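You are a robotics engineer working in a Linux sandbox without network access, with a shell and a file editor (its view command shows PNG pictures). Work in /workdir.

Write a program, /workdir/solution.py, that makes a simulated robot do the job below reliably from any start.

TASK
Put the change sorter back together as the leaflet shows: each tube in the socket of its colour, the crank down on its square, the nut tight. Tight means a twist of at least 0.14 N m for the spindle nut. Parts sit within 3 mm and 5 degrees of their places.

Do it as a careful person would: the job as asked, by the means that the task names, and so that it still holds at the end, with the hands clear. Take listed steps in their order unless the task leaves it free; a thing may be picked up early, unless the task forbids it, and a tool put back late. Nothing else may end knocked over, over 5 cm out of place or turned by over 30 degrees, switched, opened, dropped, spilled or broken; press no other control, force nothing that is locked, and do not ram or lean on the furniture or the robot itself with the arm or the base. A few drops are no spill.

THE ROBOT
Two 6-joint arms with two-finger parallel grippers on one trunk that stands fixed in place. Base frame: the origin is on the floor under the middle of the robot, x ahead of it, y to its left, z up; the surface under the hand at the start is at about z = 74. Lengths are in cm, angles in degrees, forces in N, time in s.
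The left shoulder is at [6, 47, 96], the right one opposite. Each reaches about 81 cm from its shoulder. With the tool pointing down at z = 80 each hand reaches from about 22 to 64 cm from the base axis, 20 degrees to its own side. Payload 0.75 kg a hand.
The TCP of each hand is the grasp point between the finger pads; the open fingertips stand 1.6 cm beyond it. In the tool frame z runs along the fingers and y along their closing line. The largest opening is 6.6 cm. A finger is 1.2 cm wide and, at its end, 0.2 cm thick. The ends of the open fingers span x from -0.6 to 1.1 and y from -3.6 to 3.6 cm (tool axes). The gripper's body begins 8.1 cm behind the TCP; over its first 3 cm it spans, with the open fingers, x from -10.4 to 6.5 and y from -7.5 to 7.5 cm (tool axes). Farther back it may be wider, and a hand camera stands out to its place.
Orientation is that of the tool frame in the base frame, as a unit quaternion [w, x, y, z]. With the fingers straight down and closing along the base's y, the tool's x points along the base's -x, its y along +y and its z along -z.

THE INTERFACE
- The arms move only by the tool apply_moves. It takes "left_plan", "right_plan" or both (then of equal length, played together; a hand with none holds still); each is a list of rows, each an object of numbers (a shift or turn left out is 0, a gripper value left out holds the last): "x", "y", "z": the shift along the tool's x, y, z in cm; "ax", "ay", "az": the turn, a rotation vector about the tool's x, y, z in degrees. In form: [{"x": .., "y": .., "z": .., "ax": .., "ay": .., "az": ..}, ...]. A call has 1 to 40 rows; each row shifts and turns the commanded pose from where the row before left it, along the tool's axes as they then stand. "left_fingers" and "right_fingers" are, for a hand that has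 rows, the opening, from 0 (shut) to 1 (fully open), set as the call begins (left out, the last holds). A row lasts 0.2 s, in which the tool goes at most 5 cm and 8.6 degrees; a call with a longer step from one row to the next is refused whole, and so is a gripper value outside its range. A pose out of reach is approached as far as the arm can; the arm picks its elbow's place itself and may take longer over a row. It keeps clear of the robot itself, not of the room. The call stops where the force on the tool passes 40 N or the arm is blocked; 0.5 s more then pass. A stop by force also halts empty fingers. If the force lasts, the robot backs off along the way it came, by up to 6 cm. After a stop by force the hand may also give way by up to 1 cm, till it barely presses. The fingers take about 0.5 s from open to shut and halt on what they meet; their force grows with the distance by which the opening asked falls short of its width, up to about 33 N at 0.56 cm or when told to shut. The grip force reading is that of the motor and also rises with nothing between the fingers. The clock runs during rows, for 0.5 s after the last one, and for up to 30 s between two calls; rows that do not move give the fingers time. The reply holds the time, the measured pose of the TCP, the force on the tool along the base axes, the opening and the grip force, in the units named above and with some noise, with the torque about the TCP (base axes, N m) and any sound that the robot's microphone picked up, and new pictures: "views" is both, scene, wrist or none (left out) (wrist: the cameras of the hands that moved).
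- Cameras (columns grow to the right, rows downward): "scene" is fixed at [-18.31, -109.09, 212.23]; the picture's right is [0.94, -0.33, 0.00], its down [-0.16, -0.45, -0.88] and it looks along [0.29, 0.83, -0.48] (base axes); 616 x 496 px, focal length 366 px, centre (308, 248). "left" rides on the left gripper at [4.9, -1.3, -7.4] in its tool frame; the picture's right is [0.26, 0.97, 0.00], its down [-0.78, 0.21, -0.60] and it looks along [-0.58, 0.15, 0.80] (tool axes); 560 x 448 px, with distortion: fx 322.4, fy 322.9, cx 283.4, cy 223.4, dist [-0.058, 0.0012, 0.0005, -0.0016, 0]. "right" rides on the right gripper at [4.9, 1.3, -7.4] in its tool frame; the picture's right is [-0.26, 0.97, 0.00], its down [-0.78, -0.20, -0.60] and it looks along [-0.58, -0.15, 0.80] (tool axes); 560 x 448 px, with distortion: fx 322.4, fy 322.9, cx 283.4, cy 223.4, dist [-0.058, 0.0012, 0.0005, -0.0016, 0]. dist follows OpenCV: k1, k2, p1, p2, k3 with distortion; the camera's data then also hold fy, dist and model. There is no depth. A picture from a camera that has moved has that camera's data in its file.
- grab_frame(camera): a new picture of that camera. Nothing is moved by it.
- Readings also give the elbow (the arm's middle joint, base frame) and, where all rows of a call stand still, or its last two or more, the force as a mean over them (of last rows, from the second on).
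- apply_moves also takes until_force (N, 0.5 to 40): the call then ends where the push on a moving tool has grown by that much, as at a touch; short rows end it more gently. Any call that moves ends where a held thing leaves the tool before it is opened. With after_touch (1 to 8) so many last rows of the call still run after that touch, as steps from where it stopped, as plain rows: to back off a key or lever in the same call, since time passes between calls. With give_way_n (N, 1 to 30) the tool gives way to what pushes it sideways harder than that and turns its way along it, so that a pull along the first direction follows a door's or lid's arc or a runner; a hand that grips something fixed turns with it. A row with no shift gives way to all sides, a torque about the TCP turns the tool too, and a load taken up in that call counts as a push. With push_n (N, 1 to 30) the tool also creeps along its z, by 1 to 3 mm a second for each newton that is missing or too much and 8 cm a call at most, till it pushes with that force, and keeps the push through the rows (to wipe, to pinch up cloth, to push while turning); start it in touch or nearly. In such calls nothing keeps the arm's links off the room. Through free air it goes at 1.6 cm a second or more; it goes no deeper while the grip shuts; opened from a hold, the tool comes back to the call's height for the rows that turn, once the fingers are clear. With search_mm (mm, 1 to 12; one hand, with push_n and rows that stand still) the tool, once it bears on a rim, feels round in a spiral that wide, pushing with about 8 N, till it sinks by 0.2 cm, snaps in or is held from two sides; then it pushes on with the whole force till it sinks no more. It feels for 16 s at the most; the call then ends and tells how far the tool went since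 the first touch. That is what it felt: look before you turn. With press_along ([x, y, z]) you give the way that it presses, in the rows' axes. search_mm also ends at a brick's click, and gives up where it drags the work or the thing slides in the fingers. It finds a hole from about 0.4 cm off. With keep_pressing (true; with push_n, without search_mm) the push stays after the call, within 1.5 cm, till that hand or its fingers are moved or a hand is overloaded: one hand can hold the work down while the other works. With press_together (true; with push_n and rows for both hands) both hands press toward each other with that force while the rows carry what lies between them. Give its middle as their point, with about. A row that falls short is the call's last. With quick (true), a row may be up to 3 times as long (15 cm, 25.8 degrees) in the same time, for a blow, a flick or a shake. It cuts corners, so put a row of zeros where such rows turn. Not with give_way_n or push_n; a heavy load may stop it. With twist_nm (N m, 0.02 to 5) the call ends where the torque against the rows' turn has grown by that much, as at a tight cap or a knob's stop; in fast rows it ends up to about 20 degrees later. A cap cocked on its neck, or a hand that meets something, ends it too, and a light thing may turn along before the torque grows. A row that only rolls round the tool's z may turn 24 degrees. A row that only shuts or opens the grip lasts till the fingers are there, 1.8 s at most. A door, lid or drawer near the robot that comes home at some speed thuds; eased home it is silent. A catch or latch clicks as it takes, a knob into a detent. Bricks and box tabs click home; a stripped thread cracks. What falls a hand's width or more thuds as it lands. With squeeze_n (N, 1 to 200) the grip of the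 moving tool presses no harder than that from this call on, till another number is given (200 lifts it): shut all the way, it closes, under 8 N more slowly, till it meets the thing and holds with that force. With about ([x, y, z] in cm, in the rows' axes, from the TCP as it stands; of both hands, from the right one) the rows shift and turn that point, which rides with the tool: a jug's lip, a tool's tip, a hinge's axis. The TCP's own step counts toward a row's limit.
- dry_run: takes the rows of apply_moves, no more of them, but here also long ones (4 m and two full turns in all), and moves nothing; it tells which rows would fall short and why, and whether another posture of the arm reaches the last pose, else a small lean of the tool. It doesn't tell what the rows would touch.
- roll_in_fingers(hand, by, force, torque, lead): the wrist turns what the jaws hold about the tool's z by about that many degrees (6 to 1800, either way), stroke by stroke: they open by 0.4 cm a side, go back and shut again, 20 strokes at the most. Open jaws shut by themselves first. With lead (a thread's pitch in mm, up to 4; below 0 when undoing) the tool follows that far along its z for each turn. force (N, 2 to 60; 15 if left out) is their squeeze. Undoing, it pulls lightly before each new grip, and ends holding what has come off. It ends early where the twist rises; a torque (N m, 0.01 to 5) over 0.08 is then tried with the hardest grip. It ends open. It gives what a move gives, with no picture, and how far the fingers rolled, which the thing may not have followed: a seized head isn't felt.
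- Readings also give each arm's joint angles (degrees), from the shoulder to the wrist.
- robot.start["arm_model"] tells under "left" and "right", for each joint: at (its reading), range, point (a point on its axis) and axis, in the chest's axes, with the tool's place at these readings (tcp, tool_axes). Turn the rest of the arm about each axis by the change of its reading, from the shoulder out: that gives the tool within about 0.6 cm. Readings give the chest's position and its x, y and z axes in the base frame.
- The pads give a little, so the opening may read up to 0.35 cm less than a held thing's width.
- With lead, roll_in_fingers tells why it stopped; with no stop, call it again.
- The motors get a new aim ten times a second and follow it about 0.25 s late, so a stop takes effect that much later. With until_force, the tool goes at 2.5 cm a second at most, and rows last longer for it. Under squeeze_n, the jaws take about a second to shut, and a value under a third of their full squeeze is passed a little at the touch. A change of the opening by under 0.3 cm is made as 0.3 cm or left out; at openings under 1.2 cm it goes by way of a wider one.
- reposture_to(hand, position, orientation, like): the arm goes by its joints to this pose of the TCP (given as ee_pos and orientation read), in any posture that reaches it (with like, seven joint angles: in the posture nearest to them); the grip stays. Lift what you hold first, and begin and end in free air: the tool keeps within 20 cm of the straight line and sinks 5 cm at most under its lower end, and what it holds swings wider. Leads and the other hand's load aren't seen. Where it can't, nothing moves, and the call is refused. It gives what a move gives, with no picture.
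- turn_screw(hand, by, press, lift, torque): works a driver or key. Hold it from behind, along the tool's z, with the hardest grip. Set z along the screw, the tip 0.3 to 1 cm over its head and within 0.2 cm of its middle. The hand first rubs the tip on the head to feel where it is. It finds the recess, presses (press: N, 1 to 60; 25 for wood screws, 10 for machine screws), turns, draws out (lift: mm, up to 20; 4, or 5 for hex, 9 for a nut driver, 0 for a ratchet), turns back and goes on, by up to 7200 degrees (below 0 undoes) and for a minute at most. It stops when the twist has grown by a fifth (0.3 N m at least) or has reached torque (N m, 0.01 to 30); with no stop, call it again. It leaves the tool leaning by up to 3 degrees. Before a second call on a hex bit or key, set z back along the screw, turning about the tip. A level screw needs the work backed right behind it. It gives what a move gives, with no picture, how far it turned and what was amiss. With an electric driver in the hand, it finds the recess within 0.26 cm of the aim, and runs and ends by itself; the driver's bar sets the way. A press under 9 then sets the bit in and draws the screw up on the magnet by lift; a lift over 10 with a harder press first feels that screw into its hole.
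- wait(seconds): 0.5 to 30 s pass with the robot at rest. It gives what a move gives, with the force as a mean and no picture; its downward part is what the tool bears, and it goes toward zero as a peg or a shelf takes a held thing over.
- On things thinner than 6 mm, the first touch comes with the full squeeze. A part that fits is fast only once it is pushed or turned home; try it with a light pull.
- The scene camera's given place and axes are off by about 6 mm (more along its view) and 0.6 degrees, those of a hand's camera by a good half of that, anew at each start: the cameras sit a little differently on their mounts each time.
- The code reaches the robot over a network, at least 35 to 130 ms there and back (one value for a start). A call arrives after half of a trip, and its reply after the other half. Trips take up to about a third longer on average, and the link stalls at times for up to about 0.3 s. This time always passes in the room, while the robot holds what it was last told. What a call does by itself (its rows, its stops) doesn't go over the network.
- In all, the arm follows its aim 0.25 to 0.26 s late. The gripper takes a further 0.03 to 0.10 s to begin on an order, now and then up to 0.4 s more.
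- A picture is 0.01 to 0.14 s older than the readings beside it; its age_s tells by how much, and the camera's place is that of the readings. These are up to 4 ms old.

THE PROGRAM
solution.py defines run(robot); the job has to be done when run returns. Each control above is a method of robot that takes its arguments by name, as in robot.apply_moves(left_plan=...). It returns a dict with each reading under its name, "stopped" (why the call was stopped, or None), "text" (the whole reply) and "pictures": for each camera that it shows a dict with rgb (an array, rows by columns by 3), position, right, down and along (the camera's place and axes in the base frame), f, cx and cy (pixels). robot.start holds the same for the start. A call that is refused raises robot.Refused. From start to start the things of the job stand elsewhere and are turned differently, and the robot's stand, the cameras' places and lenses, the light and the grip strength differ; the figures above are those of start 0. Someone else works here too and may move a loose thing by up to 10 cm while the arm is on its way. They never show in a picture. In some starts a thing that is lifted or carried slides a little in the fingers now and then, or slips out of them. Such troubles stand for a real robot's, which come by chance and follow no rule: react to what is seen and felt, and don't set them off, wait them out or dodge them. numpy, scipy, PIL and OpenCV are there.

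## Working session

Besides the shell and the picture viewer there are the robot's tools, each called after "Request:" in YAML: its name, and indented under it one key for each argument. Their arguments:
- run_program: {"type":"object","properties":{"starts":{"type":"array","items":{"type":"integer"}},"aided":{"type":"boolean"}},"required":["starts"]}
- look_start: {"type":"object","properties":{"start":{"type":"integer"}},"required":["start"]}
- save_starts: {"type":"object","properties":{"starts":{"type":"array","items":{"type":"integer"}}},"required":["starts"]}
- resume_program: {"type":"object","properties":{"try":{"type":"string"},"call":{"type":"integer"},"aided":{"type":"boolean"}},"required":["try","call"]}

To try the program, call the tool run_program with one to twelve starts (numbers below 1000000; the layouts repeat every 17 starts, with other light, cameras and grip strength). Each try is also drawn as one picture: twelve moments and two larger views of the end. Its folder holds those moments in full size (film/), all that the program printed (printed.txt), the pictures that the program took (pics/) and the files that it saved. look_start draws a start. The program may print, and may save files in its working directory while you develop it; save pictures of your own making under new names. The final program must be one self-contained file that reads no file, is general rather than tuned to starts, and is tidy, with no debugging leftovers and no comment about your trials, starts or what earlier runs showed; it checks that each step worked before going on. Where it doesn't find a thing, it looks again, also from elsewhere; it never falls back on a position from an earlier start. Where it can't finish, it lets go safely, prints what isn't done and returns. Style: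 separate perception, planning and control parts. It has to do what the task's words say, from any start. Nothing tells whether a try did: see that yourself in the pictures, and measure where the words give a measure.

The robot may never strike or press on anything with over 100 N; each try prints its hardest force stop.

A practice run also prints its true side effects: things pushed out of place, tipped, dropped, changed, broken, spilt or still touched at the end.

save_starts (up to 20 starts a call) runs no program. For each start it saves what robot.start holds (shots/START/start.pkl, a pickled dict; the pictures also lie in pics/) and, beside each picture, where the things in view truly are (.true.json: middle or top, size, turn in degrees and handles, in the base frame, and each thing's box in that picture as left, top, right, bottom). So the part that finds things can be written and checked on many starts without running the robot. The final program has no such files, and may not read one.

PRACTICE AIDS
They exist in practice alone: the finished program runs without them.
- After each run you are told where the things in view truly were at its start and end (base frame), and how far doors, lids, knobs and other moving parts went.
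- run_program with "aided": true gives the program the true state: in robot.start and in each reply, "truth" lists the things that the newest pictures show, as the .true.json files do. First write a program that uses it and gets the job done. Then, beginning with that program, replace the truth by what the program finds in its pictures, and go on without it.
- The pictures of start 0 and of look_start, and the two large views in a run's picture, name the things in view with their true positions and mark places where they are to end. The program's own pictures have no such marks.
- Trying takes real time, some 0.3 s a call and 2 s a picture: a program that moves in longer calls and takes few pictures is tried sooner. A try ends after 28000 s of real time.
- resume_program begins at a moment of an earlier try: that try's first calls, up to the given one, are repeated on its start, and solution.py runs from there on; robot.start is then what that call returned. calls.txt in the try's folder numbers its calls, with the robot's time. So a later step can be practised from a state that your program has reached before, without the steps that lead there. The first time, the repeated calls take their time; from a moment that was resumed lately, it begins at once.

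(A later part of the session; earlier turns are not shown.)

```bash
cd /workdir; cat src/e_planning.py
```

```text
# =============================================================================
# Planning
# =============================================================================

APPROACH = 7.0      # how far behind a grasp the hand stops to look
LIFT = 4.0          # how far a part is lifted from where it stood
HOVER = 1.2         # how far above its first touch a part is held to be looked at
OPEN_ROOM = 2.2     # how far from everything a hand stays while it travels
STROKE_WORTH = 800  # the cost of a stroke, times its span

# The spans of distance, and of angle from the vertical, from which to look.
ViewStyle = namedtuple('ViewStyle', 'distances slants may_stay')
SURVEY_VIEW = ViewStyle((38, 46), (0, 30), False)
CLOSE_VIEW = ViewStyle((22, 36), (5, 35), False)
SEARCH_VIEW = ViewStyle((28, 40), (20, 45), False)
SIDE_VIEW = ViewStyle((20, 42), (35, 75), True)
NEAR_VIEW = ViewStyle((15, 21), (25, 50), True)

# offset: how the part's frame is turned, by its symmetry, for the grasp; tip: how far the part is tipped into it;
# passing: a pose in the air, and the transfer by which the other hand takes the part on from there.
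Transfer = namedtuple('Transfer', 'cost hand grasp offset tip seat passing',
                      defaults=[None, None, np.eye(4), 0, None, None])
NO_TRANSFER = Transfer(np.inf)
# transfer: the hand and its grasp on a post; places: the poses that the base takes; blockers: the parts in its way.
Drag = namedtuple('Drag', 'transfer places blockers')


class Obstacles:
    """The table, and the bodies and balls that a hand has to keep clear of.

    table is the level of its top, and front the least x to which it is known to reach.
    """

    def __init__(self, table, bodies, balls=None, front=-np.inf):
        self.table, self.bodies, self.balls, self.front = table, bodies, balls, front

    def clearance(self, centres, radii):
        """Least gap, up to 3 cm, that each set of balls leaves to the obstacles."""
        points = centres.reshape(-1, 3)
        radii = np.broadcast_to(radii, centres.shape[:-1]).ravel()
        gaps = np.minimum(points[:, 2] - self.table + 0.4 - radii, 3.0)
        for shape, pose in self.bodies:
            local = transform(inverse(pose), points)
            near = np.flatnonzero(((local > shape.low - 3 - radii[:, None])
                                   & (local < shape.high + 3 + radii[:, None])).all(1))
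            gaps[near] = np.minimum(gaps[near], shape.distance(local[near]) - radii[near])
        if self.balls is not None:
            for centre, radius in zip(*self.balls):
                gaps = np.minimum(gaps, np.linalg.norm(points - centre, axis=1) - radii - radius - 3.0)
        return gaps.reshape(centres.shape[:-1]).min(-1)

    def hides(self, points, eye):
        """Which of the points something hides from the eye."""
        rays = unit(eye - points)
        hidden = np.zeros(len(points), bool)
        for shape, pose in self.bodies:
            local = transform(inverse(pose), np.vstack([points + 0.5 * rays, eye]))
            hidden |= shape.hides(local[:-1], local[-1])
        if self.balls is not None:
            offsets = self.balls[0][:, None] - points
            along = np.clip((offsets * rays).sum(2), 0, np.linalg.norm(eye - points, axis=1))
            misses = np.linalg.norm(offsets - along[..., None] * rays, axis=2)
            hidden |= (misses < self.balls[1][:, None] + 0.4).any(0)
        return hidden

    def arm_clearance(self, linkage, joints, carried):
        return self.clearance(*linkage.balls(joints, carried))


def equivalents(pose, period):
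    """The pose turned about its z by each multiple of the period."""
    return pose @ turn('z', np.arange(0, 360, period))


def station_costs(linkage, grasps, poses, rise, obstacles=None, letting_go=False, leeway=0.0):
    """Cost of each grasp (rows) on a part at each pose (columns), with the way to and from it.

    It is high near the ends of the arm's reach and near obstacles, and infinite beyond the leeway.
    """
    tools = poses[None] @ np.array([grasp.pose for grasp in grasps])[:, None]
    joints = linkage.solve(np.array([tools, tools @ shift(z=-2.5), tools @ shift(z=-APPROACH), shift(z=rise) @ tools]))
    margin = np.minimum(joint_margin(joints) + 10 * leeway, 2 * (spare_reach(joints) + leeway))
    costs = np.where(margin > 0.3, 12 / (np.maximum(margin, 0) + 1) + (joints[..., 3] / 90) ** 2, np.inf).max(0)
    if obstacles is not None:
        openings = np.array([release_opening(grasp.width) if letting_go else grasp.opening for grasp in grasps])
        for opening in np.unique(openings):
            chosen = np.isfinite(costs) & (openings == opening)[:, None]
            room = obstacles.arm_clearance(linkage, joints[:, chosen], hand_balls(opening)).min(0)
            costs[chosen] += np.where(room + leeway > 0.02, 4 * np.maximum(1 - room / 0.8, 0) ** 2, np.inf)
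    return costs


def release_opening(width):
    return max(width + 0.6, 1.3)


def rise_over(seat):
    """How far above its place a part is held to be looked at."""
    return max([ledge.height for ledge in seat.ledges], default=0) + HOVER


def seat_costs(linkage, grasps, host, seat, obstacles=None, leeway=0.0):
    """Cost of each grasp (rows) at each of a seat's equal places (columns).

    Also the span of the clockwise stroke that is best made from there, which is none without a thread.
    """
    lowest = seat.slide - seat.thread
    targets = equivalents(host @ seat.pose @ shift(z=lowest), seat.turns) @ seat.stance
    costs = station_costs(linkage, grasps, targets, rise_over(seat) - lowest, obstacles, True, leeway)
    if not seat.thread:
        return costs + seat.awkwardness, np.zeros_like(costs)
    spans = np.arange(0, 181, seat.turns)
    worst = np.maximum.accumulate([np.roll(costs, span // seat.turns, 1) for span in spans])[spans >= 40]
    totals = STROKE_WORTH / spans[spans >= 40, None, None] + 2 * worst
    return totals.min(0), spans[spans >= 40][totals.argmin(0)]


def looking_ahead(linkages, host, seat, next_part, next_seat):
    """The seat, with the cost of each of its equal places for the part that goes onto this one."""
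    costs = np.array([min(seat_costs(linkage, next_part.grasps, place, next_seat)[0].min() for linkage in linkages)
                      for place in equivalents(host @ seat.pose, seat.turns)]).clip(0, 20)
    return seat._replace(awkwardness=costs - costs.min())


def cheapest(transfers):
    return min([NO_TRANSFER, *transfers], key=lambda transfer: transfer.cost)


def tipping(grasp, tips):
    """How a part turns between the pads of a grasp as it is tipped by this angle, or by each of these."""
    level = (inverse(grasp.hinge) @ grasp.pose @ shift(z=0.6))[2, 3]
    return grasp.hinge @ about((0, 0, level), turn('x', tips)) @ inverse(grasp.hinge)


def plan_picks(linkage, part, pose, obstacles, tips=(0,)):
    """The ways, best first, in which a hand can pick a part up, tipping it by one of the tips."""
    offsets, picks = equivalents(np.eye(4), part.symmetry), []
    tipped = [grasp._replace(pose=turned @ grasp.pose) for grasp in part.grasps for turned in tipping(grasp, tips)]
    costs = station_costs(linkage, tipped, pose @ offsets, LIFT, obstacles).reshape(-1, len(tips), len(offsets))
    for grasp, table in zip(part.grasps, costs + np.abs(tips)[:, None] / 2):
        i, j = np.unravel_index(table.argmin(), table.shape)
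        if np.isfinite(table[i, j]):
            picks.append(Transfer(table[i, j] / 2 + grasp.cost, linkage.hand, grasp, offsets[j], tips[i]))
    return sorted(picks, key=lambda pick: pick.cost)


def plan_transfer(linkages, part, pose, host, seat, obstacles, tips=(0,)):
    """The best hand and grasp to take a part from its pose to a seat."""
    transfers = []
    for linkage in linkages:
        picks = plan_picks(linkage, part, pose, obstacles, tips)
        if picks:
            costs = seat_costs(linkage, [pick.grasp for pick in picks], host, seat, obstacles)[0].min(1)
            transfers += [pick._replace(cost=pick.cost + cost, seat=seat) for pick, cost in zip(picks, costs)]
    return cheapest(transfers)


def hand_gaps(first, second):
    """The gap that two hands leave between them, for each first (rows) and each second grasp (columns)."""
    balls = hand_balls(3.0, coarse=True)
    these, those = (transform(np.array([grasp.pose for grasp in grasps]), balls[:, :3]) for grasps in (first, second))
    return np.array([(np.linalg.norm(those[:, :, None] - centres, axis=3) - balls[:, 3:] - balls[:, 3]).min((1, 2))
                     for centres in these])


def plan_passing(linkages, part, pose, host, seat, obstacles, tips=(0,)):
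    """A transfer in which one hand picks a part up and passes it to the other."""
    meetings = np.concatenate([equivalents(shift(x, y, obstacles.table + 17 + abs(tilt) / 18), ROUND) @ turn('y', tilt)
                               for x, y, tilt in product((24, 30), (-8, 0, 8), (0, 90, -90))])
    transfers = []
    for giver, taker in permutations(linkages):
        picks = plan_picks(giver, part, pose, obstacles, tips)
        ends = seat_costs(taker, part.grasps, host, seat, obstacles)[0].min(1) + [grasp.cost for grasp in part.grasps]
        gives, takes = [pick.grasp for pick in picks], [grasp for grasp, end in zip(part.grasps, ends) if end < np.inf]
        if not (gives and takes):
            continue
        giving = station_costs(giver, gives, meetings, 0) + [[pick.cost] for pick in picks] + lean_of(meetings) / 15
        taking = station_costs(taker, takes, meetings, LIFT) + ends[ends < np.inf, None]
        pairs = np.argwhere(hand_gaps(gives, takes) > 3.0)
        totals = giving[pairs[:, 0]] + taking[pairs[:, 1]]
        for pair, k in zip(*np.unravel_index(np.argsort(totals, None)[:600], totals.shape)):
            i, j = pairs[pair]
            held = giver.solve(meetings[k] @ gives[i].pose)
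            beside = Obstacles(obstacles.table, obstacles.bodies, giver.balls(held, hand_balls(0, coarse=True)))
            coming = taker.solve(meetings[k] @ takes[j].pose @ shift(z=-APPROACH))
            if (beside.arm_clearance(taker, coming, hand_balls(takes[j].opening)) > OPEN_ROOM + 0.4
                    and obstacles.clearance(transform(meetings[k], part.shape.samples), 0) > OPEN_ROOM + 0.6):
                second = Transfer(0, taker.hand, takes[j], seat=seat)
                transfers.append(picks[i]._replace(cost=totals[pair, k], seat=seat, passing=(meetings[k], second)))
                break
    return cheapest(transfers)


def free_spots(part, obstacles, random):
    """Poses on the table, in its frame and in no order, where a part can stand with room all round."""
    spots = np.array([(x, y, 0) for x in np.arange(max(obstacles.front + 3, 27), 58, 2) for y in range(-42, 43, 2)])
    extent = np.linalg.norm(part.shape.samples[:, :2], axis=1).max()
    room = Obstacles(0, obstacles.bodies).clearance((spots + [0, 0, obstacles.table + 1])[:, None], extent)
    return shift(*random.permutation(spots[room > np.interp(extent, [3, 7], [2.9, 1.2])]).T)


def plan_relay(linkages, part, pose, host, seat, obstacles, random):
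    """A transfer to a spot on the table from which a second one reaches the seat."""
    table, spots = shift(z=obstacles.table), free_spots(part, obstacles, random)
    between_arms = sorted(spots[35:], key=lambda spot: spot[0, 3] + 1.2 * abs(spot[1, 3]))[:70:2]
    spots = equivalents(np.reshape([*spots[:35], *between_arms], (-1, 1, 4, 4)), ROUND)
    legs = np.full((2, spots.shape[0] * spots.shape[1]), np.inf)
    for linkage in linkages:
        ends = (station_costs(linkage, part.grasps, equivalents(pose, part.symmetry), LIFT, obstacles),
                seat_costs(linkage, part.grasps, host, seat, obstacles)[0])
        for leg, end in zip(legs, ends):
            costs = end.min(1) + [grasp.cost for grasp in part.grasps]
            chosen = [i for i in np.argsort(costs)[:40] if np.isfinite(costs[i])]
            if chosen:
                middle = station_costs(linkage, [part.grasps[i] for i in chosen], table @ np.concatenate(spots), LIFT)
                np.minimum(leg, (middle + costs[chosen, None]).min(0), out=leg)
    totals = legs.reshape(2, len(spots), -1, part.symmetry // ROUND).min(2).sum(0)
    best = NO_TRANSFER
    for i in np.argsort(totals.min(1))[:12]:
        spot = spots[i, totals[i].argmin()]
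        first = plan_transfer(linkages, part, pose, table, Seat('table', spot, part.symmetry), obstacles)
        cost = max(first.cost, plan_transfer(linkages, part, table @ spot, host, seat, obstacles).cost)
        if cost < best.cost:
            best = first._replace(cost=cost)
    return best


def table_seats(part, tilts, obstacles, random, count):
    """Seats at so many free spots of the table, turned every way, for a part at each of the tilts."""
    spots = np.concatenate(equivalents(free_spots(part, obstacles, random)[:count, None], 30))
    return [Seat('table', spot, 360, stance=stance) for stance, spot in product(part.shape.resting(tilts), spots)]


def plan_set_down(linkage, grasp, seats, obstacles):
    """The best of these seats on the table for a part that is held by this grasp."""
    if not seats:
        return NO_TRANSFER
    places = shift(z=obstacles.table) @ np.array([seat.pose @ seat.stance for seat in seats])
    costs = station_costs(linkage, [grasp], places, LIFT, obstacles, True)[0] + lean_of(places) / 15
    return Transfer(costs.min(), linkage.hand, grasp, seat=seats[costs.argmin()])


def plan_righting(linkages, part, pose, obstacles, random):
    """A transfer that sets a fallen part on its foot or, failing that, lays it so that the next one can."""
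    def laying(pose, seats):
        transfers = []
        for linkage in linkages:
            for pick in plan_picks(linkage, part, pose, obstacles)[:24]:
                end = plan_set_down(linkage, pick.grasp, seats, obstacles)
                transfers.append(pick._replace(cost=pick.cost + end.cost, seat=end.seat))
        return cheapest(transfers)

    footings = table_seats(part, part.righting.tilts, obstacles, random, 8)
    best = laying(pose, footings)
    sides = table_seats(part, part.righting.sides, obstacles, random, 20) if best.cost > 15 else []
    for _ in range(8 if sides else 0):
        turning = laying(pose, [sides[i] for i in random.permutation(len(sides))[:12]])
        if turning.hand:
            then = laying(shift(z=obstacles.table) @ turning.seat.pose @ turning.seat.stance, footings)
            best = cheapest([best, turning._replace(cost=turning.cost + then.cost)])
    return best


def plan_order(linkages, pose):
    """The tubes in the order in which they are best set into a base at this pose: the most hemmed in first."""
    def strain(name):
        bodies = [(PARTS[other].shape, pose @ SEATS[other].pose) for other in waiting if other != name]
        grasps, obstacles = PARTS[name].grasps, Obstacles(pose[2, 3], [*bodies, (PARTS['base'].shape, pose)])
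        costs = [seat_costs(linkage, grasps, pose, SEATS[name], obstacles)[0].min(1) for linkage in linkages]
        return max(np.add(costs, [grasp.cost for grasp in grasps]).min(), 6)

    waiting, order = list(TUBES), []
    while waiting:
        order.insert(0, min(reversed(waiting), key=strain))
        waiting.remove(order[0])
    return order


def ease_of_seats(pose):
    """How easily the arms reach the seats of a base at this pose: below 0 if it is too far off or faces away."""
    facing = abs(wrap(yaw_of(pose) - 90)) - np.interp(pose[0, 3], [30, 42, 50, 58], [-60, 0, 48, 72])
    return min(facing / 15, (58.5 - pose[0, 3]) / 4)


def ease_of_rider(linkages, part, pose, obstacles):
    """The same measure for a part that lies on the base, with its pose and the obstacles in the base's frame."""
    grasps = []
    for grasp in (*part.grasps, *part.righting.grasps):
        tools, balls = equivalents(pose, part.symmetry) @ grasp.pose, hand_balls(grasp.opening)
        room = obstacles.clearance(transform(tools, balls[:, :3]), balls[:, 3])
        grasps += [grasp._replace(pose=tool) for tool in tools[room > 0.12]]

    def ease(base):
        costs = [station_costs(linkage, grasps, base[None], LIFT).min() for linkage in linkages if grasps]
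        return min(ease_of_seats(base) + 0.5, 2 - min(costs, default=np.inf) / 4)

    return ease


def dragged(pose, post, step, ease):
    """The poses of the base as a post is drawn along by such steps, until the ease reaches 1; or None."""
    places = [pose]
    while ease(places[-1]) < 1:
        if len(places) > 24:
            return None
        lever = places[-1][:3, :3] @ post
        angle = np.degrees(np.cross(lever, step)[2] / (FOOT_CIRCLE ** 2 + lever @ lever))
        places.append(shift(*step) @ about(places[-1][:3, 3] + lever, turn('z', angle)) @ places[-1])
    return np.array(places)


def plan_drag(linkages, pose, ease, load, loose, obstacles):
    """The best way to draw the base within reach by a post.

    load holds the bodies that go along, in the base's frame, and loose, by name, those that could make way.
    """
    def is_in_way(body):
        gaps = Obstacles(0, [body]).clearance(transform(places, rim), 0)
        return gaps.min() < min(gaps[0], 1.5) - 0.3

    rim = PARTS['base'].shape.samples[PARTS['base'].shape.samples[:, 2] < POST_TOP]
    drags = [Drag(NO_TRANSFER, None, [])]
    for (post, grasps), heading in product(POST_GRASPS.items(), range(90, 271, 15)):
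        places = dragged(pose, post, turn('z', heading)[:3, 0], ease)
        if places is None or any(map(is_in_way, obstacles.bodies)):
            continue
        blockers = [name for name, body in loose.items() if is_in_way(body)]
        staying = [*obstacles.bodies, *(body for name, body in loose.items() if name not in blockers)]
        for linkage in linkages:
            costs = np.array([grasp.cost + len(places) / 2 + 12 * len(blockers) for grasp in grasps])
            for place in places[[0, len(places) // 2, -1]]:
                around = Obstacles(obstacles.table, [*staying, *((shape, place @ local) for shape, local in load)])
                costs += station_costs(linkage, grasps, place[None], 0, around)[:, 0] / 3
            drags.append(Drag(Transfer(costs.min(), linkage.hand, grasps[costs.argmin()]), places, blockers))
    return min(drags, key=lambda drag: drag.transfer.cost)


def plan_route(linkage, start, goal, carried, obstacles):
    """Way points in joint angles that lead clear of the obstacles to the goal, or None."""
    def room(first, second):
        return obstacles.arm_clearance(linkage, linkage.line(first, second, 1.5, 5.0), carried).min()

    def gateways(joints):
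        """Postures in the open that are easily reached from this one."""
        tool, here = linkage.tool(joints), obstacles.arm_clearance(linkage, joints, carried)
        inward = unit(SHOULDER[linkage.hand][:2] - tool[:2, 3])
        options = linkage.solve(np.array([shift(*(back * inward), up) @ tool @ shift(z=-draw)
                                          for up, back, draw in product((0, 3, 7, 12, 18, 26), (0, 7, 16), (0, 6))]))
        options[0] = joints
        options = options[joint_margin(options) > min(joint_margin(joints) - 0.1, 1)]
        options = options[obstacles.arm_clearance(linkage, options, carried) > OPEN_ROOM + 0.2]
        return [option for option in options if room(joints, option) > min(here - 0.35, 1.5)]

    def effort(route):
        """How far the joints go, and how far the tool gets above the table and towards its edge."""
        stops = np.array([start, *route, goal])
        x, _, z = linkage.tool(np.linspace(stops[:-1], stops[1:], 4))[..., :3, 3].T
        return (np.linalg.norm(np.diff(stops, axis=0)[:, :5], axis=1).sum()
                + 2 * z.mean() + 15 * np.maximum(obstacles.front + 7 - x, 0).mean())

    routes = sorted(map(list, product(gateways(start), gateways(goal))), key=effort)
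    routes = routes[:20] + routes[20::5] + [[out, resting_joints(linkage), into] for out, into in routes[::11]]
    for route in routes:
        if all(room(first, second) > OPEN_ROOM for first, second in zip(route, route[1:])):
            return route + [goal]
    return None


def resting_joints(linkage):
    return linkage.solve(shift(24, 48 * SIDE[linkage.hand], 108) @ DOWN)


def plan_view(linkage, joints, lens, points, weights, style, obstacles, random, across=None):
    """Joint angles, best first, at which the hand's camera sees the most of the points.

    With across, the place of another camera, views that cross its line of sight are preferred.
    """
    count, middle = 5000, np.average(points, 0, weights)
    aims = points[random.choice(len(points), count, p=weights / weights.sum())]
    aims += random.uniform(0, 1, (count, 1)) * (middle - aims)
    cameras = (shift(*aims.T) @ turn('z', random.uniform(0, 360, count))
               @ turn('y', 180 - random.uniform(*style.slants, count))
               @ turn('z', random.uniform(0, 360, count))
               @ shift(z=-random.uniform(*style.distances, count))
               @ turn('x', random.uniform(-18, 4, count)))
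    mount = CAMERA_MOUNT[linkage.hand]
    angles = linkage.solve(cameras @ inverse(mount))
    usable = (joint_margin(angles) > 8) & (cameras[:, 0, 3] > 22) & (np.abs(cameras[:, 1, 3]) < 58)
    usable[usable] = obstacles.arm_clearance(linkage, angles[usable], hand_balls(FULL_OPENING)) > 2.9
    angles = angles[usable]
    if style.may_stay and obstacles.arm_clearance(linkage, joints, hand_balls(FULL_OPENING)) > 2.0:
        angles = np.vstack([angles, joints])
    cameras = linkage.tool(angles) @ mount

    sights = cameras[:, None, :3, 3] - points
    ranges = np.linalg.norm(sights, axis=2)
    slants = np.degrees(np.arccos(sights[..., 2] / ranges))
    fingers = lens.cover([(inverse(mount), FULL_OPENING)], 12)
    worth = (weights * lens.sees(transform(inverse(cameras), points), fingers, 15)
             * np.minimum(style.distances[0] / ranges, 1) * (slants < style.slants[1] + 18))
    travel = np.abs(angles - joints).max(1, initial=0)
    ease = np.where(travel > 0, 1 - travel / 500, 1.2)
    if across is not None:
        crossing = np.cross(unit(cameras[:, :3, 3] - middle), unit(across - middle))
        ease *= 0.3 + np.linalg.norm(crossing, axis=1)
    scores = {i: ease[i] * (worth[i] * ~obstacles.hides(points, cameras[i, :3, 3])).sum()
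              for i in np.argsort(-worth.sum(1) * ease)[:60]}
    return [angles[i] for i in sorted(scores, key=scores.get, reverse=True)[:6]]
```

```bash
cd /workdir; timeout 550 python3 dev/t_search.py 050_start108 bowl 337 12
```

```text
341 right 0.1s  []
     [58.75 -0.26 11.78] z [-0.  0.  1.] yaw -90 room -0.00 0.03 marks 0.00 ['0.75/0.06/0.00']
343 right 20.6s  [array([ 57.8, -28.7,   1.5]), array([ 50.6, -13. ,  19.2]), array([ 56.3, -26.4,  22.7])]
     [ 57.83 -29.21   3.94] z [ 0.02 -0.08 -1.  ] yaw 151 room -0.30 0.40 marks 0.00 ['0.61/0.49/0.57', '0.48/0.39/0.61']
     [ 55.99 -27.89  20.66] z [0.42 0.02 0.91] yaw -173 room 14.58 0.35 marks 0.30 ['0.70/0.10/0.26', '0.39/0.10/0.00']
     [ 50.88 -12.18  20.42] z [0.55 0.1  0.83] yaw 64 room 6.63 0.35 marks 0.30 ['0.67/0.14/0.16', '0.52/0.15/0.01']
345 right 18.8s  [array([ 58.2, -29. ,  -1. ]), array([ 51.3, -12.7,  19.3]), array([ 57.1, -26. ,  22.7])]
     [ 55.75 -23.73  24.76] z [ 0.   -0.4   0.92] yaw 12 room 18.32 1.38 marks 0.00 ['0.78/0.84/0.83', '0.09/0.29/0.60', '0.41/0.90/0.91']
     [ 57.24 -23.76  24.75] z [ 0.   -0.4   0.92] yaw 8 room 18.44 1.30 marks 0.00 ['0.92/0.83/0.76', '0.13/0.13/0.00', '0.53/0.89/0.90']
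     [ 55.95 -25.18  24.13] z [ 0.   -0.4   0.92] yaw -50 room 18.76 1.26 marks 0.00 ['0.54/0.76/0.93', '0.12/0.12/0.60', '0.33/0.89/0.95']
348 right 11.6s  [array([ 58.4, -28.8,  -0.9]), array([ 51.2, -12.8,  19.1])]
     [51.59 -9.29 18.63] z [ 0.08 -0.88  0.47] yaw 18 room 3.25 0.64 marks 0.60 ['0.58/0.16/0.02', '0.93/0.10/0.19', '0.72/0.15/0.02']
     [ 51.76 -10.41  19.22] z [-0.06 -0.74  0.67] yaw 22 room 5.87 0.64 marks 0.60 ['0.57/0.15/0.01', '0.75/0.09/0.17', '0.75/0.16/0.01']
     [51.11 -9.48 19.65] z [ 0.07 -0.96  0.28] yaw 6 room 2.51 0.62 marks 0.60 ['0.46/0.24/0.01', '0.80/0.10/0.10', '0.61/0.19/0.01']
350 right 15.9s  [array([ 57.9, -28.9,   1.2]), array([ 51.2, -12.8,  19.1])]
     [ 58.73 -31.29   1.1 ] z [-0.27  0.93 -0.23] yaw -158 room -6.35 0.79 marks 0.36 ['0.64/0.23/0.76', '0.69/0.10/0.78', '0.81/0.32/0.71']
     [ 57.92 -29.28   3.71] z [ 0.04 -0.05 -1.  ] yaw 153 room -0.40 0.69 marks 0.00 ['0.41/0.44/0.64', '0.47/0.42/0.64', '0.68/0.47/0.68']
     [ 58.32 -30.58   2.06] z [-0.21  0.96 -0.18] yaw 19 room -3.78 0.59 marks 0.23 ['0.44/0.26/0.71', '0.71/0.07/0.58', '0.78/0.29/0.68']
352 right 21.6s  [array([ 59. , -28.6,   0.7]), array([ 53. , -12.6,  18.6]), array([ 63.5, -27.1,  23.2])]
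     [51.11 -9.84 16.54] z [ 0.01 -0.4   0.92] yaw 35 room 5.22 0.76 marks 0.73 ['0.94/0.11/0.01', '0.83/0.11/0.03', '0.74/0.21/0.01']
     [ 57.15 -29.51  -0.05] z [0.24 0.07 0.97] yaw 14 room -1.36 0.66 marks 0.00 ['0.48/0.44/0.30', '0.76/0.39/0.37', '0.27/0.64/0.89']
     [ 62.55 -23.82  24.07] z [-0.01 -0.38  0.92] yaw -97 room 18.53 0.64 marks 0.30 ['0.56/0.22/0.01', '0.33/0.74/0.59', '0.18/0.14/0.00']
355 left 0.1s  []
     [58.76 -0.24 11.78] z [-0.  0.  1.] yaw -90 room -0.00 -0.33 marks -0.38 ['0.79/0.09/0.04', '0.52/0.24/0.03', '0.18/0.23/0.00']
357 left 9.2s  [array([ 60. , -28. ,  -0.5]), array([52.3, -7.6, 15.3])]
     [49.07 -1.68  9.92] z [0.96 0.   0.27] yaw 85 room -1.21 0.66 marks 0.30 ['0.70/0.21/0.05', '0.21/0.51/0.00', '0.68/0.72/0.54']
     [ 57.17 -29.5    0.04] z [0.23 0.07 0.97] yaw -1 room -1.23 0.61 marks 0.00 ['0.28/0.66/0.91', '0.33/0.32/0.78']
     [ 49.81 -11.49  16.29] z [0.76 0.2  0.62] yaw 80 room 1.28 0.59 marks 0.30 ['0.72/0.17/0.01', '0.25/0.43/0.94']
359 left 0.1s  []
     [58.76 -0.24 11.78] z [-0.  0.  1.] yaw -90 room -0.00 -0.27 marks -0.30 ['0.20/0.24/0.00', '0.98/0.18/0.00', '0.55/0.22/0.00']
362 right 12.8s  [array([ 59.4, -25.6,   1.4]), array([50.4, -5.3, 16.7])]
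     [ 60.69 -29.67  -5.81] z [-0.02  0.61  0.79] yaw 144 room -9.62 0.62 marks 0.42 ['0.58/0.07/0.01', '0.05/0.13/0.00', '0.31/0.56/0.44']
     [49.16 -1.72 10.  ] z [0.96 0.   0.27] yaw 84 room -1.32 0.52 marks 0.00 ['0.50/0.71/0.54', '0.23/0.68/0.35', '0.59/0.46/0.12']
     [48.39 -3.49 12.5 ] z [ 0.96 -0.    0.27] yaw 91 room -1.20 0.43 marks 0.00 ['0.38/0.71/0.56', '0.15/0.60/0.35', '0.61/0.33/0.01']
364 right 6.5s  [array([ 58.6, -25.7,   4.7])]
     [ 58.07 -29.56  -0.24] z [-0.    0.06  1.  ] yaw -54 room -0.54 0.36 marks 0.00 ['0.25/0.55/0.38', '0.49/0.45/0.54']
     [ 58.02 -29.38   3.65] z [ 0.01 -0.07 -1.  ] yaw 150 room -0.52 0.31 marks 0.00 ['0.28/0.48/0.33', '0.48/0.47/0.62']
     [ 60.27 -27.93  -2.89] z [-0.41 -0.59  0.7 ] yaw -26 room -8.32 0.30 marks 0.00 ['0.27/0.51/0.45', '0.51/0.24/0.61']
366 right 13.7s  [array([ 59.3, -27.3,   2.6]), array([ 55.5, -28.1,  22. ])]
     [ 58.02 -29.38   3.64] z [ 0.01 -0.07 -1.  ] yaw 150 room -0.53 0.48 marks 0.00 ['0.28/0.47/0.35', '0.48/0.47/0.61', '0.43/0.39/0.57']
     [ 58.48 -29.93  -0.79] z [-0.06  0.05  1.  ] yaw -29 room -1.19 0.40 marks 0.00 ['0.28/0.43/0.31', '0.52/0.42/0.58', '0.41/0.55/0.20']
     [ 58.75 -29.38  -0.  ] z [-0.29 -0.08  0.96] yaw -23 room -1.64 0.37 marks 0.00 ['0.30/0.50/0.16', '0.52/0.42/0.50', '0.42/0.62/0.23']
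```

View /workdir/v/a.png

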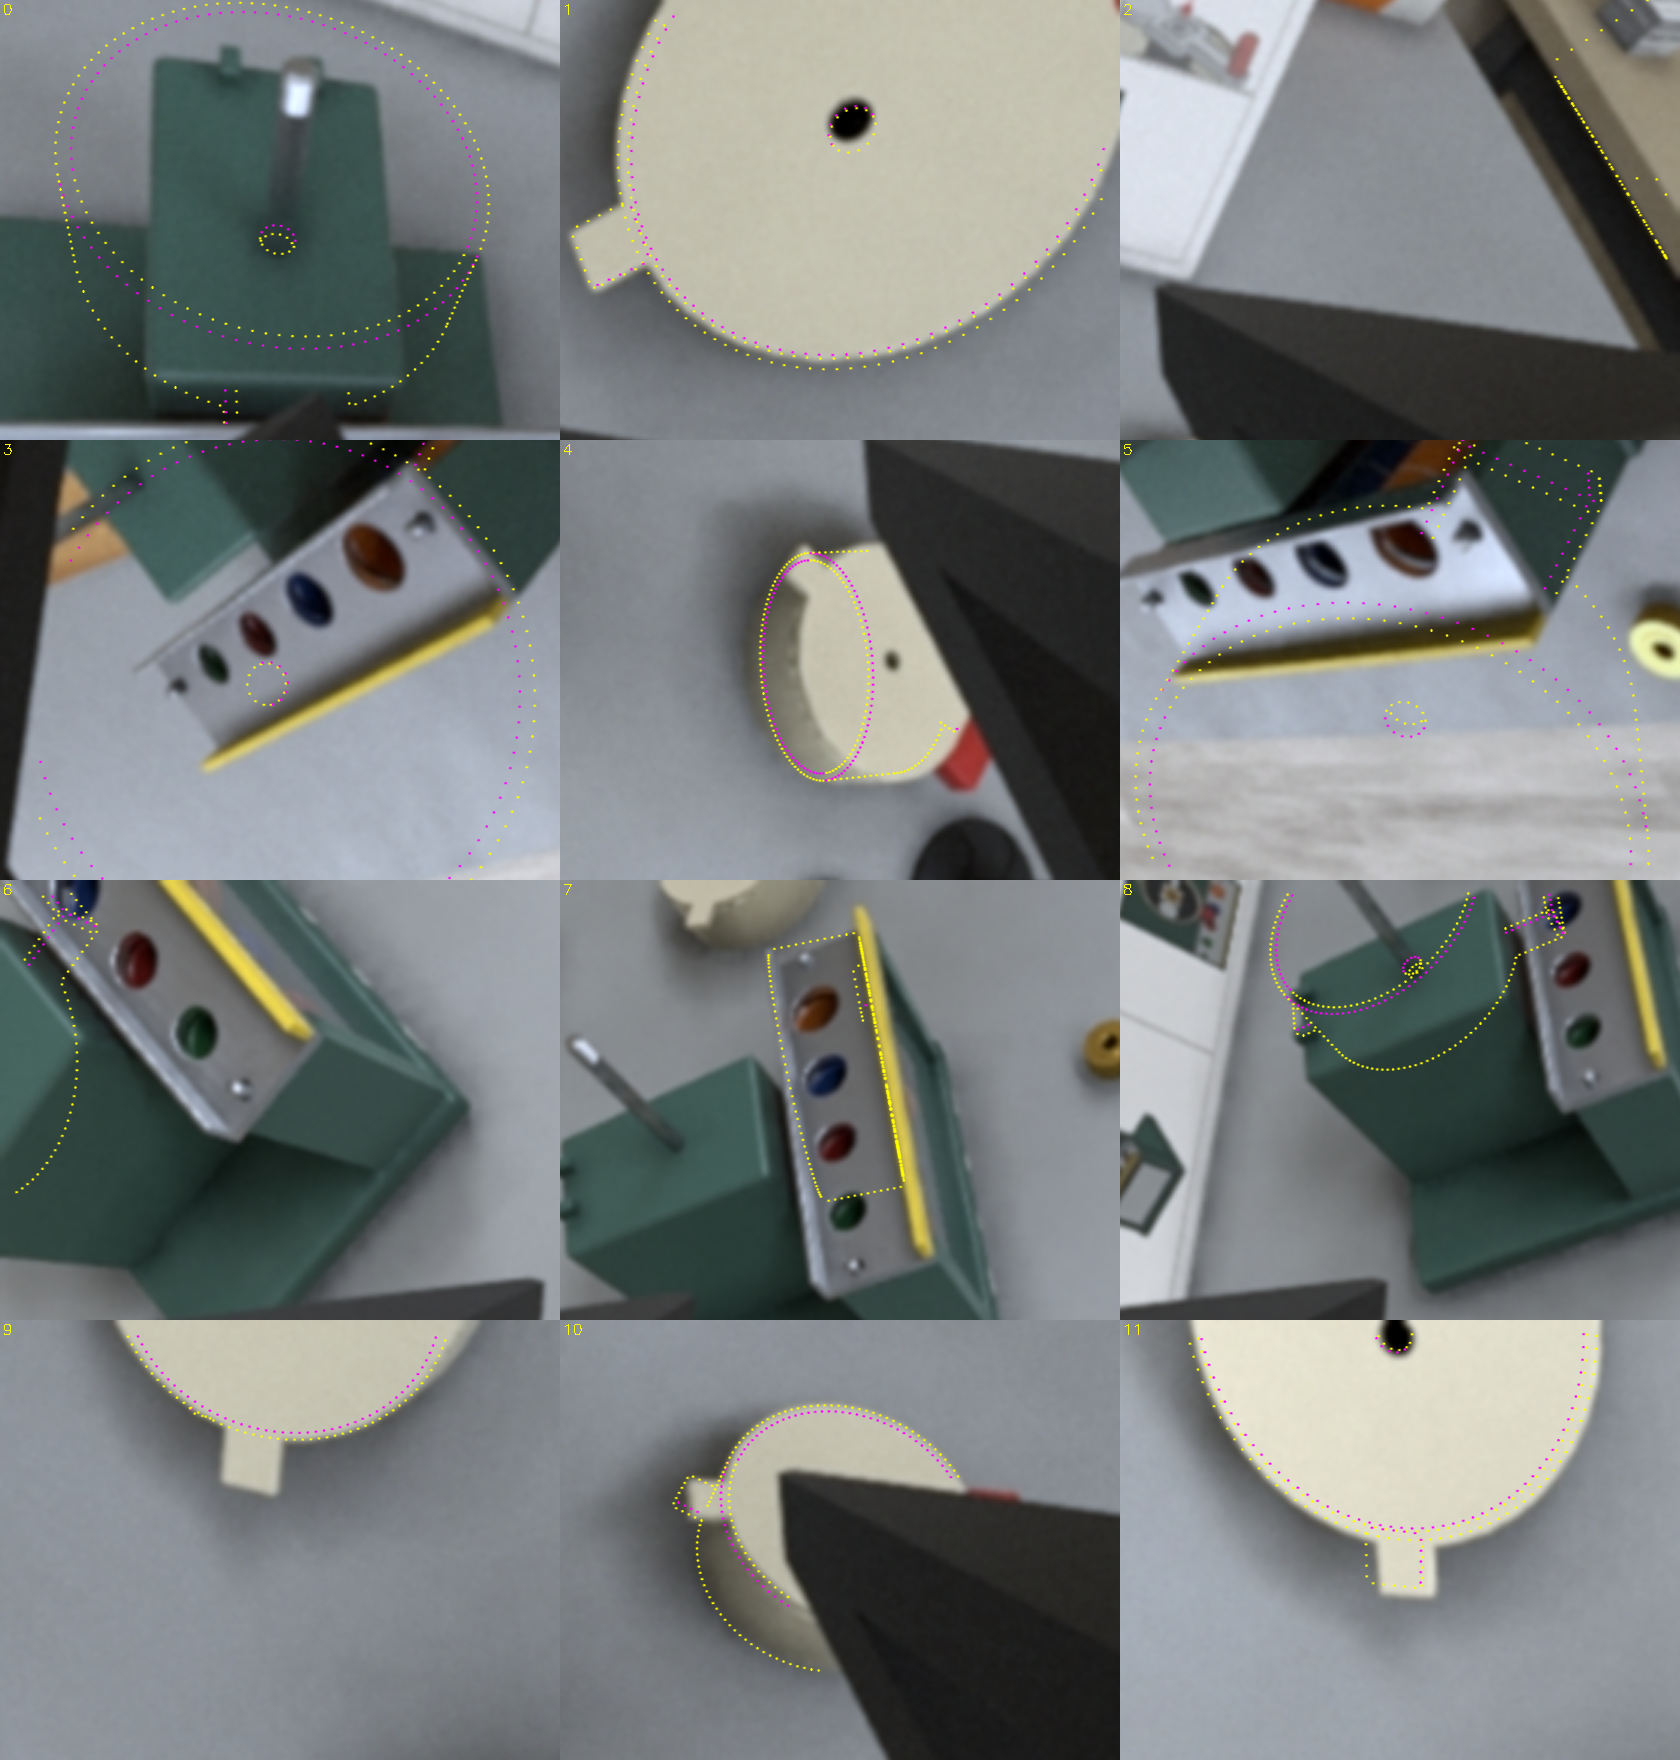

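```bash
cd /workdir; cat src/a_geometry.py
```

```text
"""Puts the change sorter together: tubes, shield, rail, bowl, disc, crank, nut.

Lengths are in cm and angles in degrees. A pose is a 4 x 4 matrix; a twist is a
shift followed by a rotation vector in radians.
"""
from collections import namedtuple
from itertools import permutations, product

import cv2
import numpy as np
from scipy.spatial.transform import Rotation


# =============================================================================
# Geometry
# =============================================================================

def turn(axis, degrees):
    """Pose, or array of poses, turned about a coordinate axis."""
    angle = np.radians(degrees)
    i, j = {'x': (1, 2), 'y': (2, 0), 'z': (0, 1)}[axis]
    pose = np.tile(np.eye(4), np.shape(angle) + (1, 1))
    pose[..., i, i] = pose[..., j, j] = np.cos(angle)
    pose[..., j, i] = np.sin(angle)
    pose[..., i, j] = -np.sin(angle)
    return pose


def shift(x=0.0, y=0.0, z=0.0):
    """Pose, or array of poses, shifted along the coordinate axes."""
    offset = np.stack(np.broadcast_arrays(x, y, z), -1)
    pose = np.tile(np.eye(4), offset.shape[:-1] + (1, 1))
    pose[..., :3, 3] = offset
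    return pose


DOWN = turn('y', 180)


def inverse(pose):
    return np.linalg.inv(pose)


def transform(pose, points):
    """Points (n x 3) carried by a pose, or by each of an array of poses."""
    return points @ np.swapaxes(pose[..., :3, :3], -1, -2) + pose[..., None, :3, 3]


def about(point, pose):
    """A turn, or array of turns, about this point in place of the origin."""
    return shift(*point) @ pose @ shift(*np.negative(point))


def twist_pose(twist):
    pose = shift(*twist[:3])
    pose[:3, :3] = cv2.Rodrigues(np.array(twist[3:], float))[0]
    return pose


def pose_twist(pose):
    return np.r_[pose[:3, 3], Rotation.from_matrix(pose[:3, :3]).as_rotvec()]


def adjoint(pose):
    """Matrix that takes a twist from the axes of a pose to those of its parent."""
    rotation = pose[:3, :3]
    matrix = np.zeros((6, 6))
    matrix[:3, :3] = matrix[3:, 3:] = rotation
    matrix[:3, 3:] = np.cross(pose[:3, 3], rotation.T).T
    return matrix


def gap(first, second):
    """Distance and angle between two poses."""
    twist = pose_twist(inverse(first) @ second)
    return np.linalg.norm(twist[:3]), np.degrees(np.linalg.norm(twist[3:]))


def yaw_of(pose):
    return np.degrees(np.arctan2(pose[1, 0], pose[0, 0]))


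def lean_of(pose):
    """Angle between the z axis of a pose and the vertical."""
    return np.degrees(np.arccos(np.clip(pose[..., 2, 2], -1, 1)))


def wrap(degrees, period=360):
    return (degrees + period / 2) % period - period / 2


def unit(vectors):
    return vectors / np.maximum(np.linalg.norm(vectors, axis=-1, keepdims=True), 1e-9)


Box = namedtuple('Box', 'x y z colour bevel', defaults=[0.03])
Ring = namedtuple('Ring', 'centre inner outer z colour bevel', defaults=[0.03])
Hole = namedtuple('Hole', 'centre radius z')
Outline = namedtuple('Outline', 'points tangents outward rim colours probes')


class Shape:
    """A rigid body made of boxes and upright rings, sampled along its edges."""

    def __init__(self, step, *pieces):
        self.step = step
        self.edges, self.walls, self.boxes, self.rings = [], [], [], []
        for piece in pieces:
            {Box: self._add_box, Ring: self._add_ring, Hole: self._add_hole}[type(piece)](*piece)
        self.edges = np.vstack(self.edges)
        self.walls = np.vstack(self.walls or [np.zeros((0, 5))])
        self.boxes = np.reshape(self.boxes, (-1, 8))
        self.rings = np.reshape(self.rings, (-1, 7))
        points = self.edges[:, :3]
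        self.low, self.high = points.min(0), points.max(0)
        self.centre, self.radius = (self.low + self.high) / 2, np.linalg.norm(self.high - self.low) / 2
        self.samples = points[np.unique(np.round(points / 1.3), axis=0, return_index=True)[1]]

    def _stations(self, low, high):
        count = max(1, round((high - low) / self.step))
        return low + (np.arange(count) + 0.5) / count * (high - low)

    def _add_edge(self, points, tangent, first_normal, second_normal, bevel, colour):
        vectors = np.broadcast_arrays(points, tangent, first_normal, second_normal)
        self.edges.append(np.hstack([*vectors, np.tile([bevel, colour], (len(points), 1))]))

    def _add_box(self, x, y, z, colour, bevel):
        limits, axes = np.sort([x, y, z], axis=1).astype(float), np.eye(3)
        self.boxes.append([*limits[:, 0], *limits[:, 1], bevel, colour])
        for along, i, j in product(range(3), (0, 1), (0, 1)):
            u, v = (along + 1) % 3, (along + 2) % 3
            low, high = limits[along]
            if high - low >= 0.35:
                points = (self._stations(low + bevel, high - bevel)[:, None] * axes[along]
                          + limits[u, i] * axes[u] + limits[v, j] * axes[v])
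                self._add_edge(points, axes[along], (2 * i - 1) * axes[u], (2 * j - 1) * axes[v],
                               bevel, colour)

    def _add_circle(self, centre, radius, z, up, outward, bevel, colour):
        count = max(14, round(2 * np.pi * radius / self.step))
        radial = turn('z', np.arange(count) * 360 / count)[:, :3, 0]
        self._add_edge(np.r_[centre, z] + radius * radial, np.cross([0, 0, 1], radial),
                       [0, 0, up], outward * radial, bevel, colour)

    def _add_ring(self, centre, inner, outer, z, colour, bevel):
        self.rings.append([*centre, *z, inner, outer, bevel])
        for level, up in zip(z, (-1, 1)):
            self._add_circle(centre, outer, level, up, 1, bevel, colour)
            if inner > 0:
                self._add_circle(centre, inner, level, up, -1, 0, ANY)
        levels = self._stations(z[0] + bevel, z[1] - bevel)
        self.walls.append([[*centre, level, outer, colour] for level in levels])

    def _add_hole(self, centre, radius, z):
        self._add_circle(centre, radius, z, 1, -1, 0, ANY)

    def outline(self, eye):
        """Edge points that face the eye; rim marks those on a silhouette."""
        points, tangents, first, second, bevel, colours = np.split(self.edges, [3, 6, 9, 12, 13], 1)
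        sight = unit(eye - points)
        faces = np.stack([(first * sight).sum(1) > 0, (second * sight).sum(1) > 0])
        rim, facing = faces[0] != faces[1], faces.any(0)
        middle = unit(first + second)
        outward = unit(np.cross(tangents, sight))
        outward *= np.sign((outward * middle).sum(1, keepdims=True))
        points = points + bevel * (np.where(rim[:, None], outward, middle) - first - second)
        probes = points + (0.04 + 0.3 * bevel) * middle
        groups = [[column[facing] for column in (points, tangents, outward, rim, colours[:, 0], probes)]]

        offset = eye[:2] - self.walls[:, :2]
        ratio = self.walls[:, 3] / np.maximum(np.linalg.norm(offset, axis=1), 1e-6)
        walls, offset, ratio = self.walls[ratio < 0.83], offset[ratio < 0.83], ratio[ratio < 0.83]
        for side in (-1, 1):
            angle = np.arctan2(offset[:, 1], offset[:, 0]) + side * np.arccos(ratio)
            outward = np.c_[np.cos(angle), np.sin(angle), 0 * angle]
            points = walls[:, :3] + walls[:, 3:4] * outward
            groups.append([points, np.tile([0, 0, 1.0], (len(walls), 1)), outward,
                           np.ones(len(walls), bool), walls[:, 4], points + 0.04 * outward])
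        return Outline(*map(np.concatenate, zip(*groups)))

    def hides(self, points, eye):
        """Which of the points this body hides from the eye."""
        ray = eye - points
        ray[np.abs(ray) < 1e-9] = 1e-9
        hidden = np.zeros(len(points), bool)
        for box in self.boxes[self.boxes[:, 7] != GLASS]:
            inset = 0.3 * box[6]
            low, high = (box[:3] + inset - points) / ray, (box[3:6] - inset - points) / ray
            hidden |= (np.maximum(np.minimum(low, high).max(1), 0)
                       < np.minimum(np.maximum(low, high).min(1), 1))
        a = (ray[:, :2] ** 2).sum(1)
        for x, y, bottom, top, inner, outer, bevel in self.rings:
            offset = points[:, :2] - [x, y]
            b, c = (offset * ray[:, :2]).sum(1), (offset ** 2).sum(1)
            root = np.sqrt(np.maximum(b * b - a * (c - outer ** 2), 0))
            low = (bottom + 0.3 * bevel - points[:, 2]) / ray[:, 2]
            high = (top - 0.3 * bevel - points[:, 2]) / ray[:, 2]
            enter = np.maximum(np.maximum(np.minimum(low, high), (-b - root) / a), 0)
            leave = np.minimum(np.minimum(np.maximum(low, high), (-b + root) / a), 1)
            widest = np.maximum(a * enter ** 2 + 2 * b * enter, a * leave ** 2 + 2 * b * leave) + c
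            hidden |= (enter < leave) & (widest > inner ** 2)
        return hidden

    def resting(self, angles):
        """Poses of the body, over the origin of a floor, rolled about x by each of the angles."""
        poses = about((0, 0, self.centre[2]), turn('x', np.array(angles, float)))
        return shift(z=-transform(poses, self.edges[:, :3])[..., 2].min(-1)) @ poses

    def distance(self, points):
        """Signed distance from each point to the body."""
        def outside(excess):
            return np.linalg.norm(np.maximum(excess, 0), axis=1) + np.minimum(excess.max(1), 0)

        nearest = np.full(len(points), np.inf)
        for box in self.boxes:
            nearest = np.minimum(nearest, outside(np.maximum(box[:3] - points, points - box[3:6])))
        for x, y, bottom, top, inner, outer, _ in self.rings:
            radial = np.hypot(points[:, 0] - x, points[:, 1] - y)
            excess = np.c_[np.maximum(radial - outer, inner - radial if inner else -outer),
                           np.maximum(bottom - points[:, 2], points[:, 2] - top)]
            nearest = np.minimum(nearest, outside(excess))
        return nearest
```

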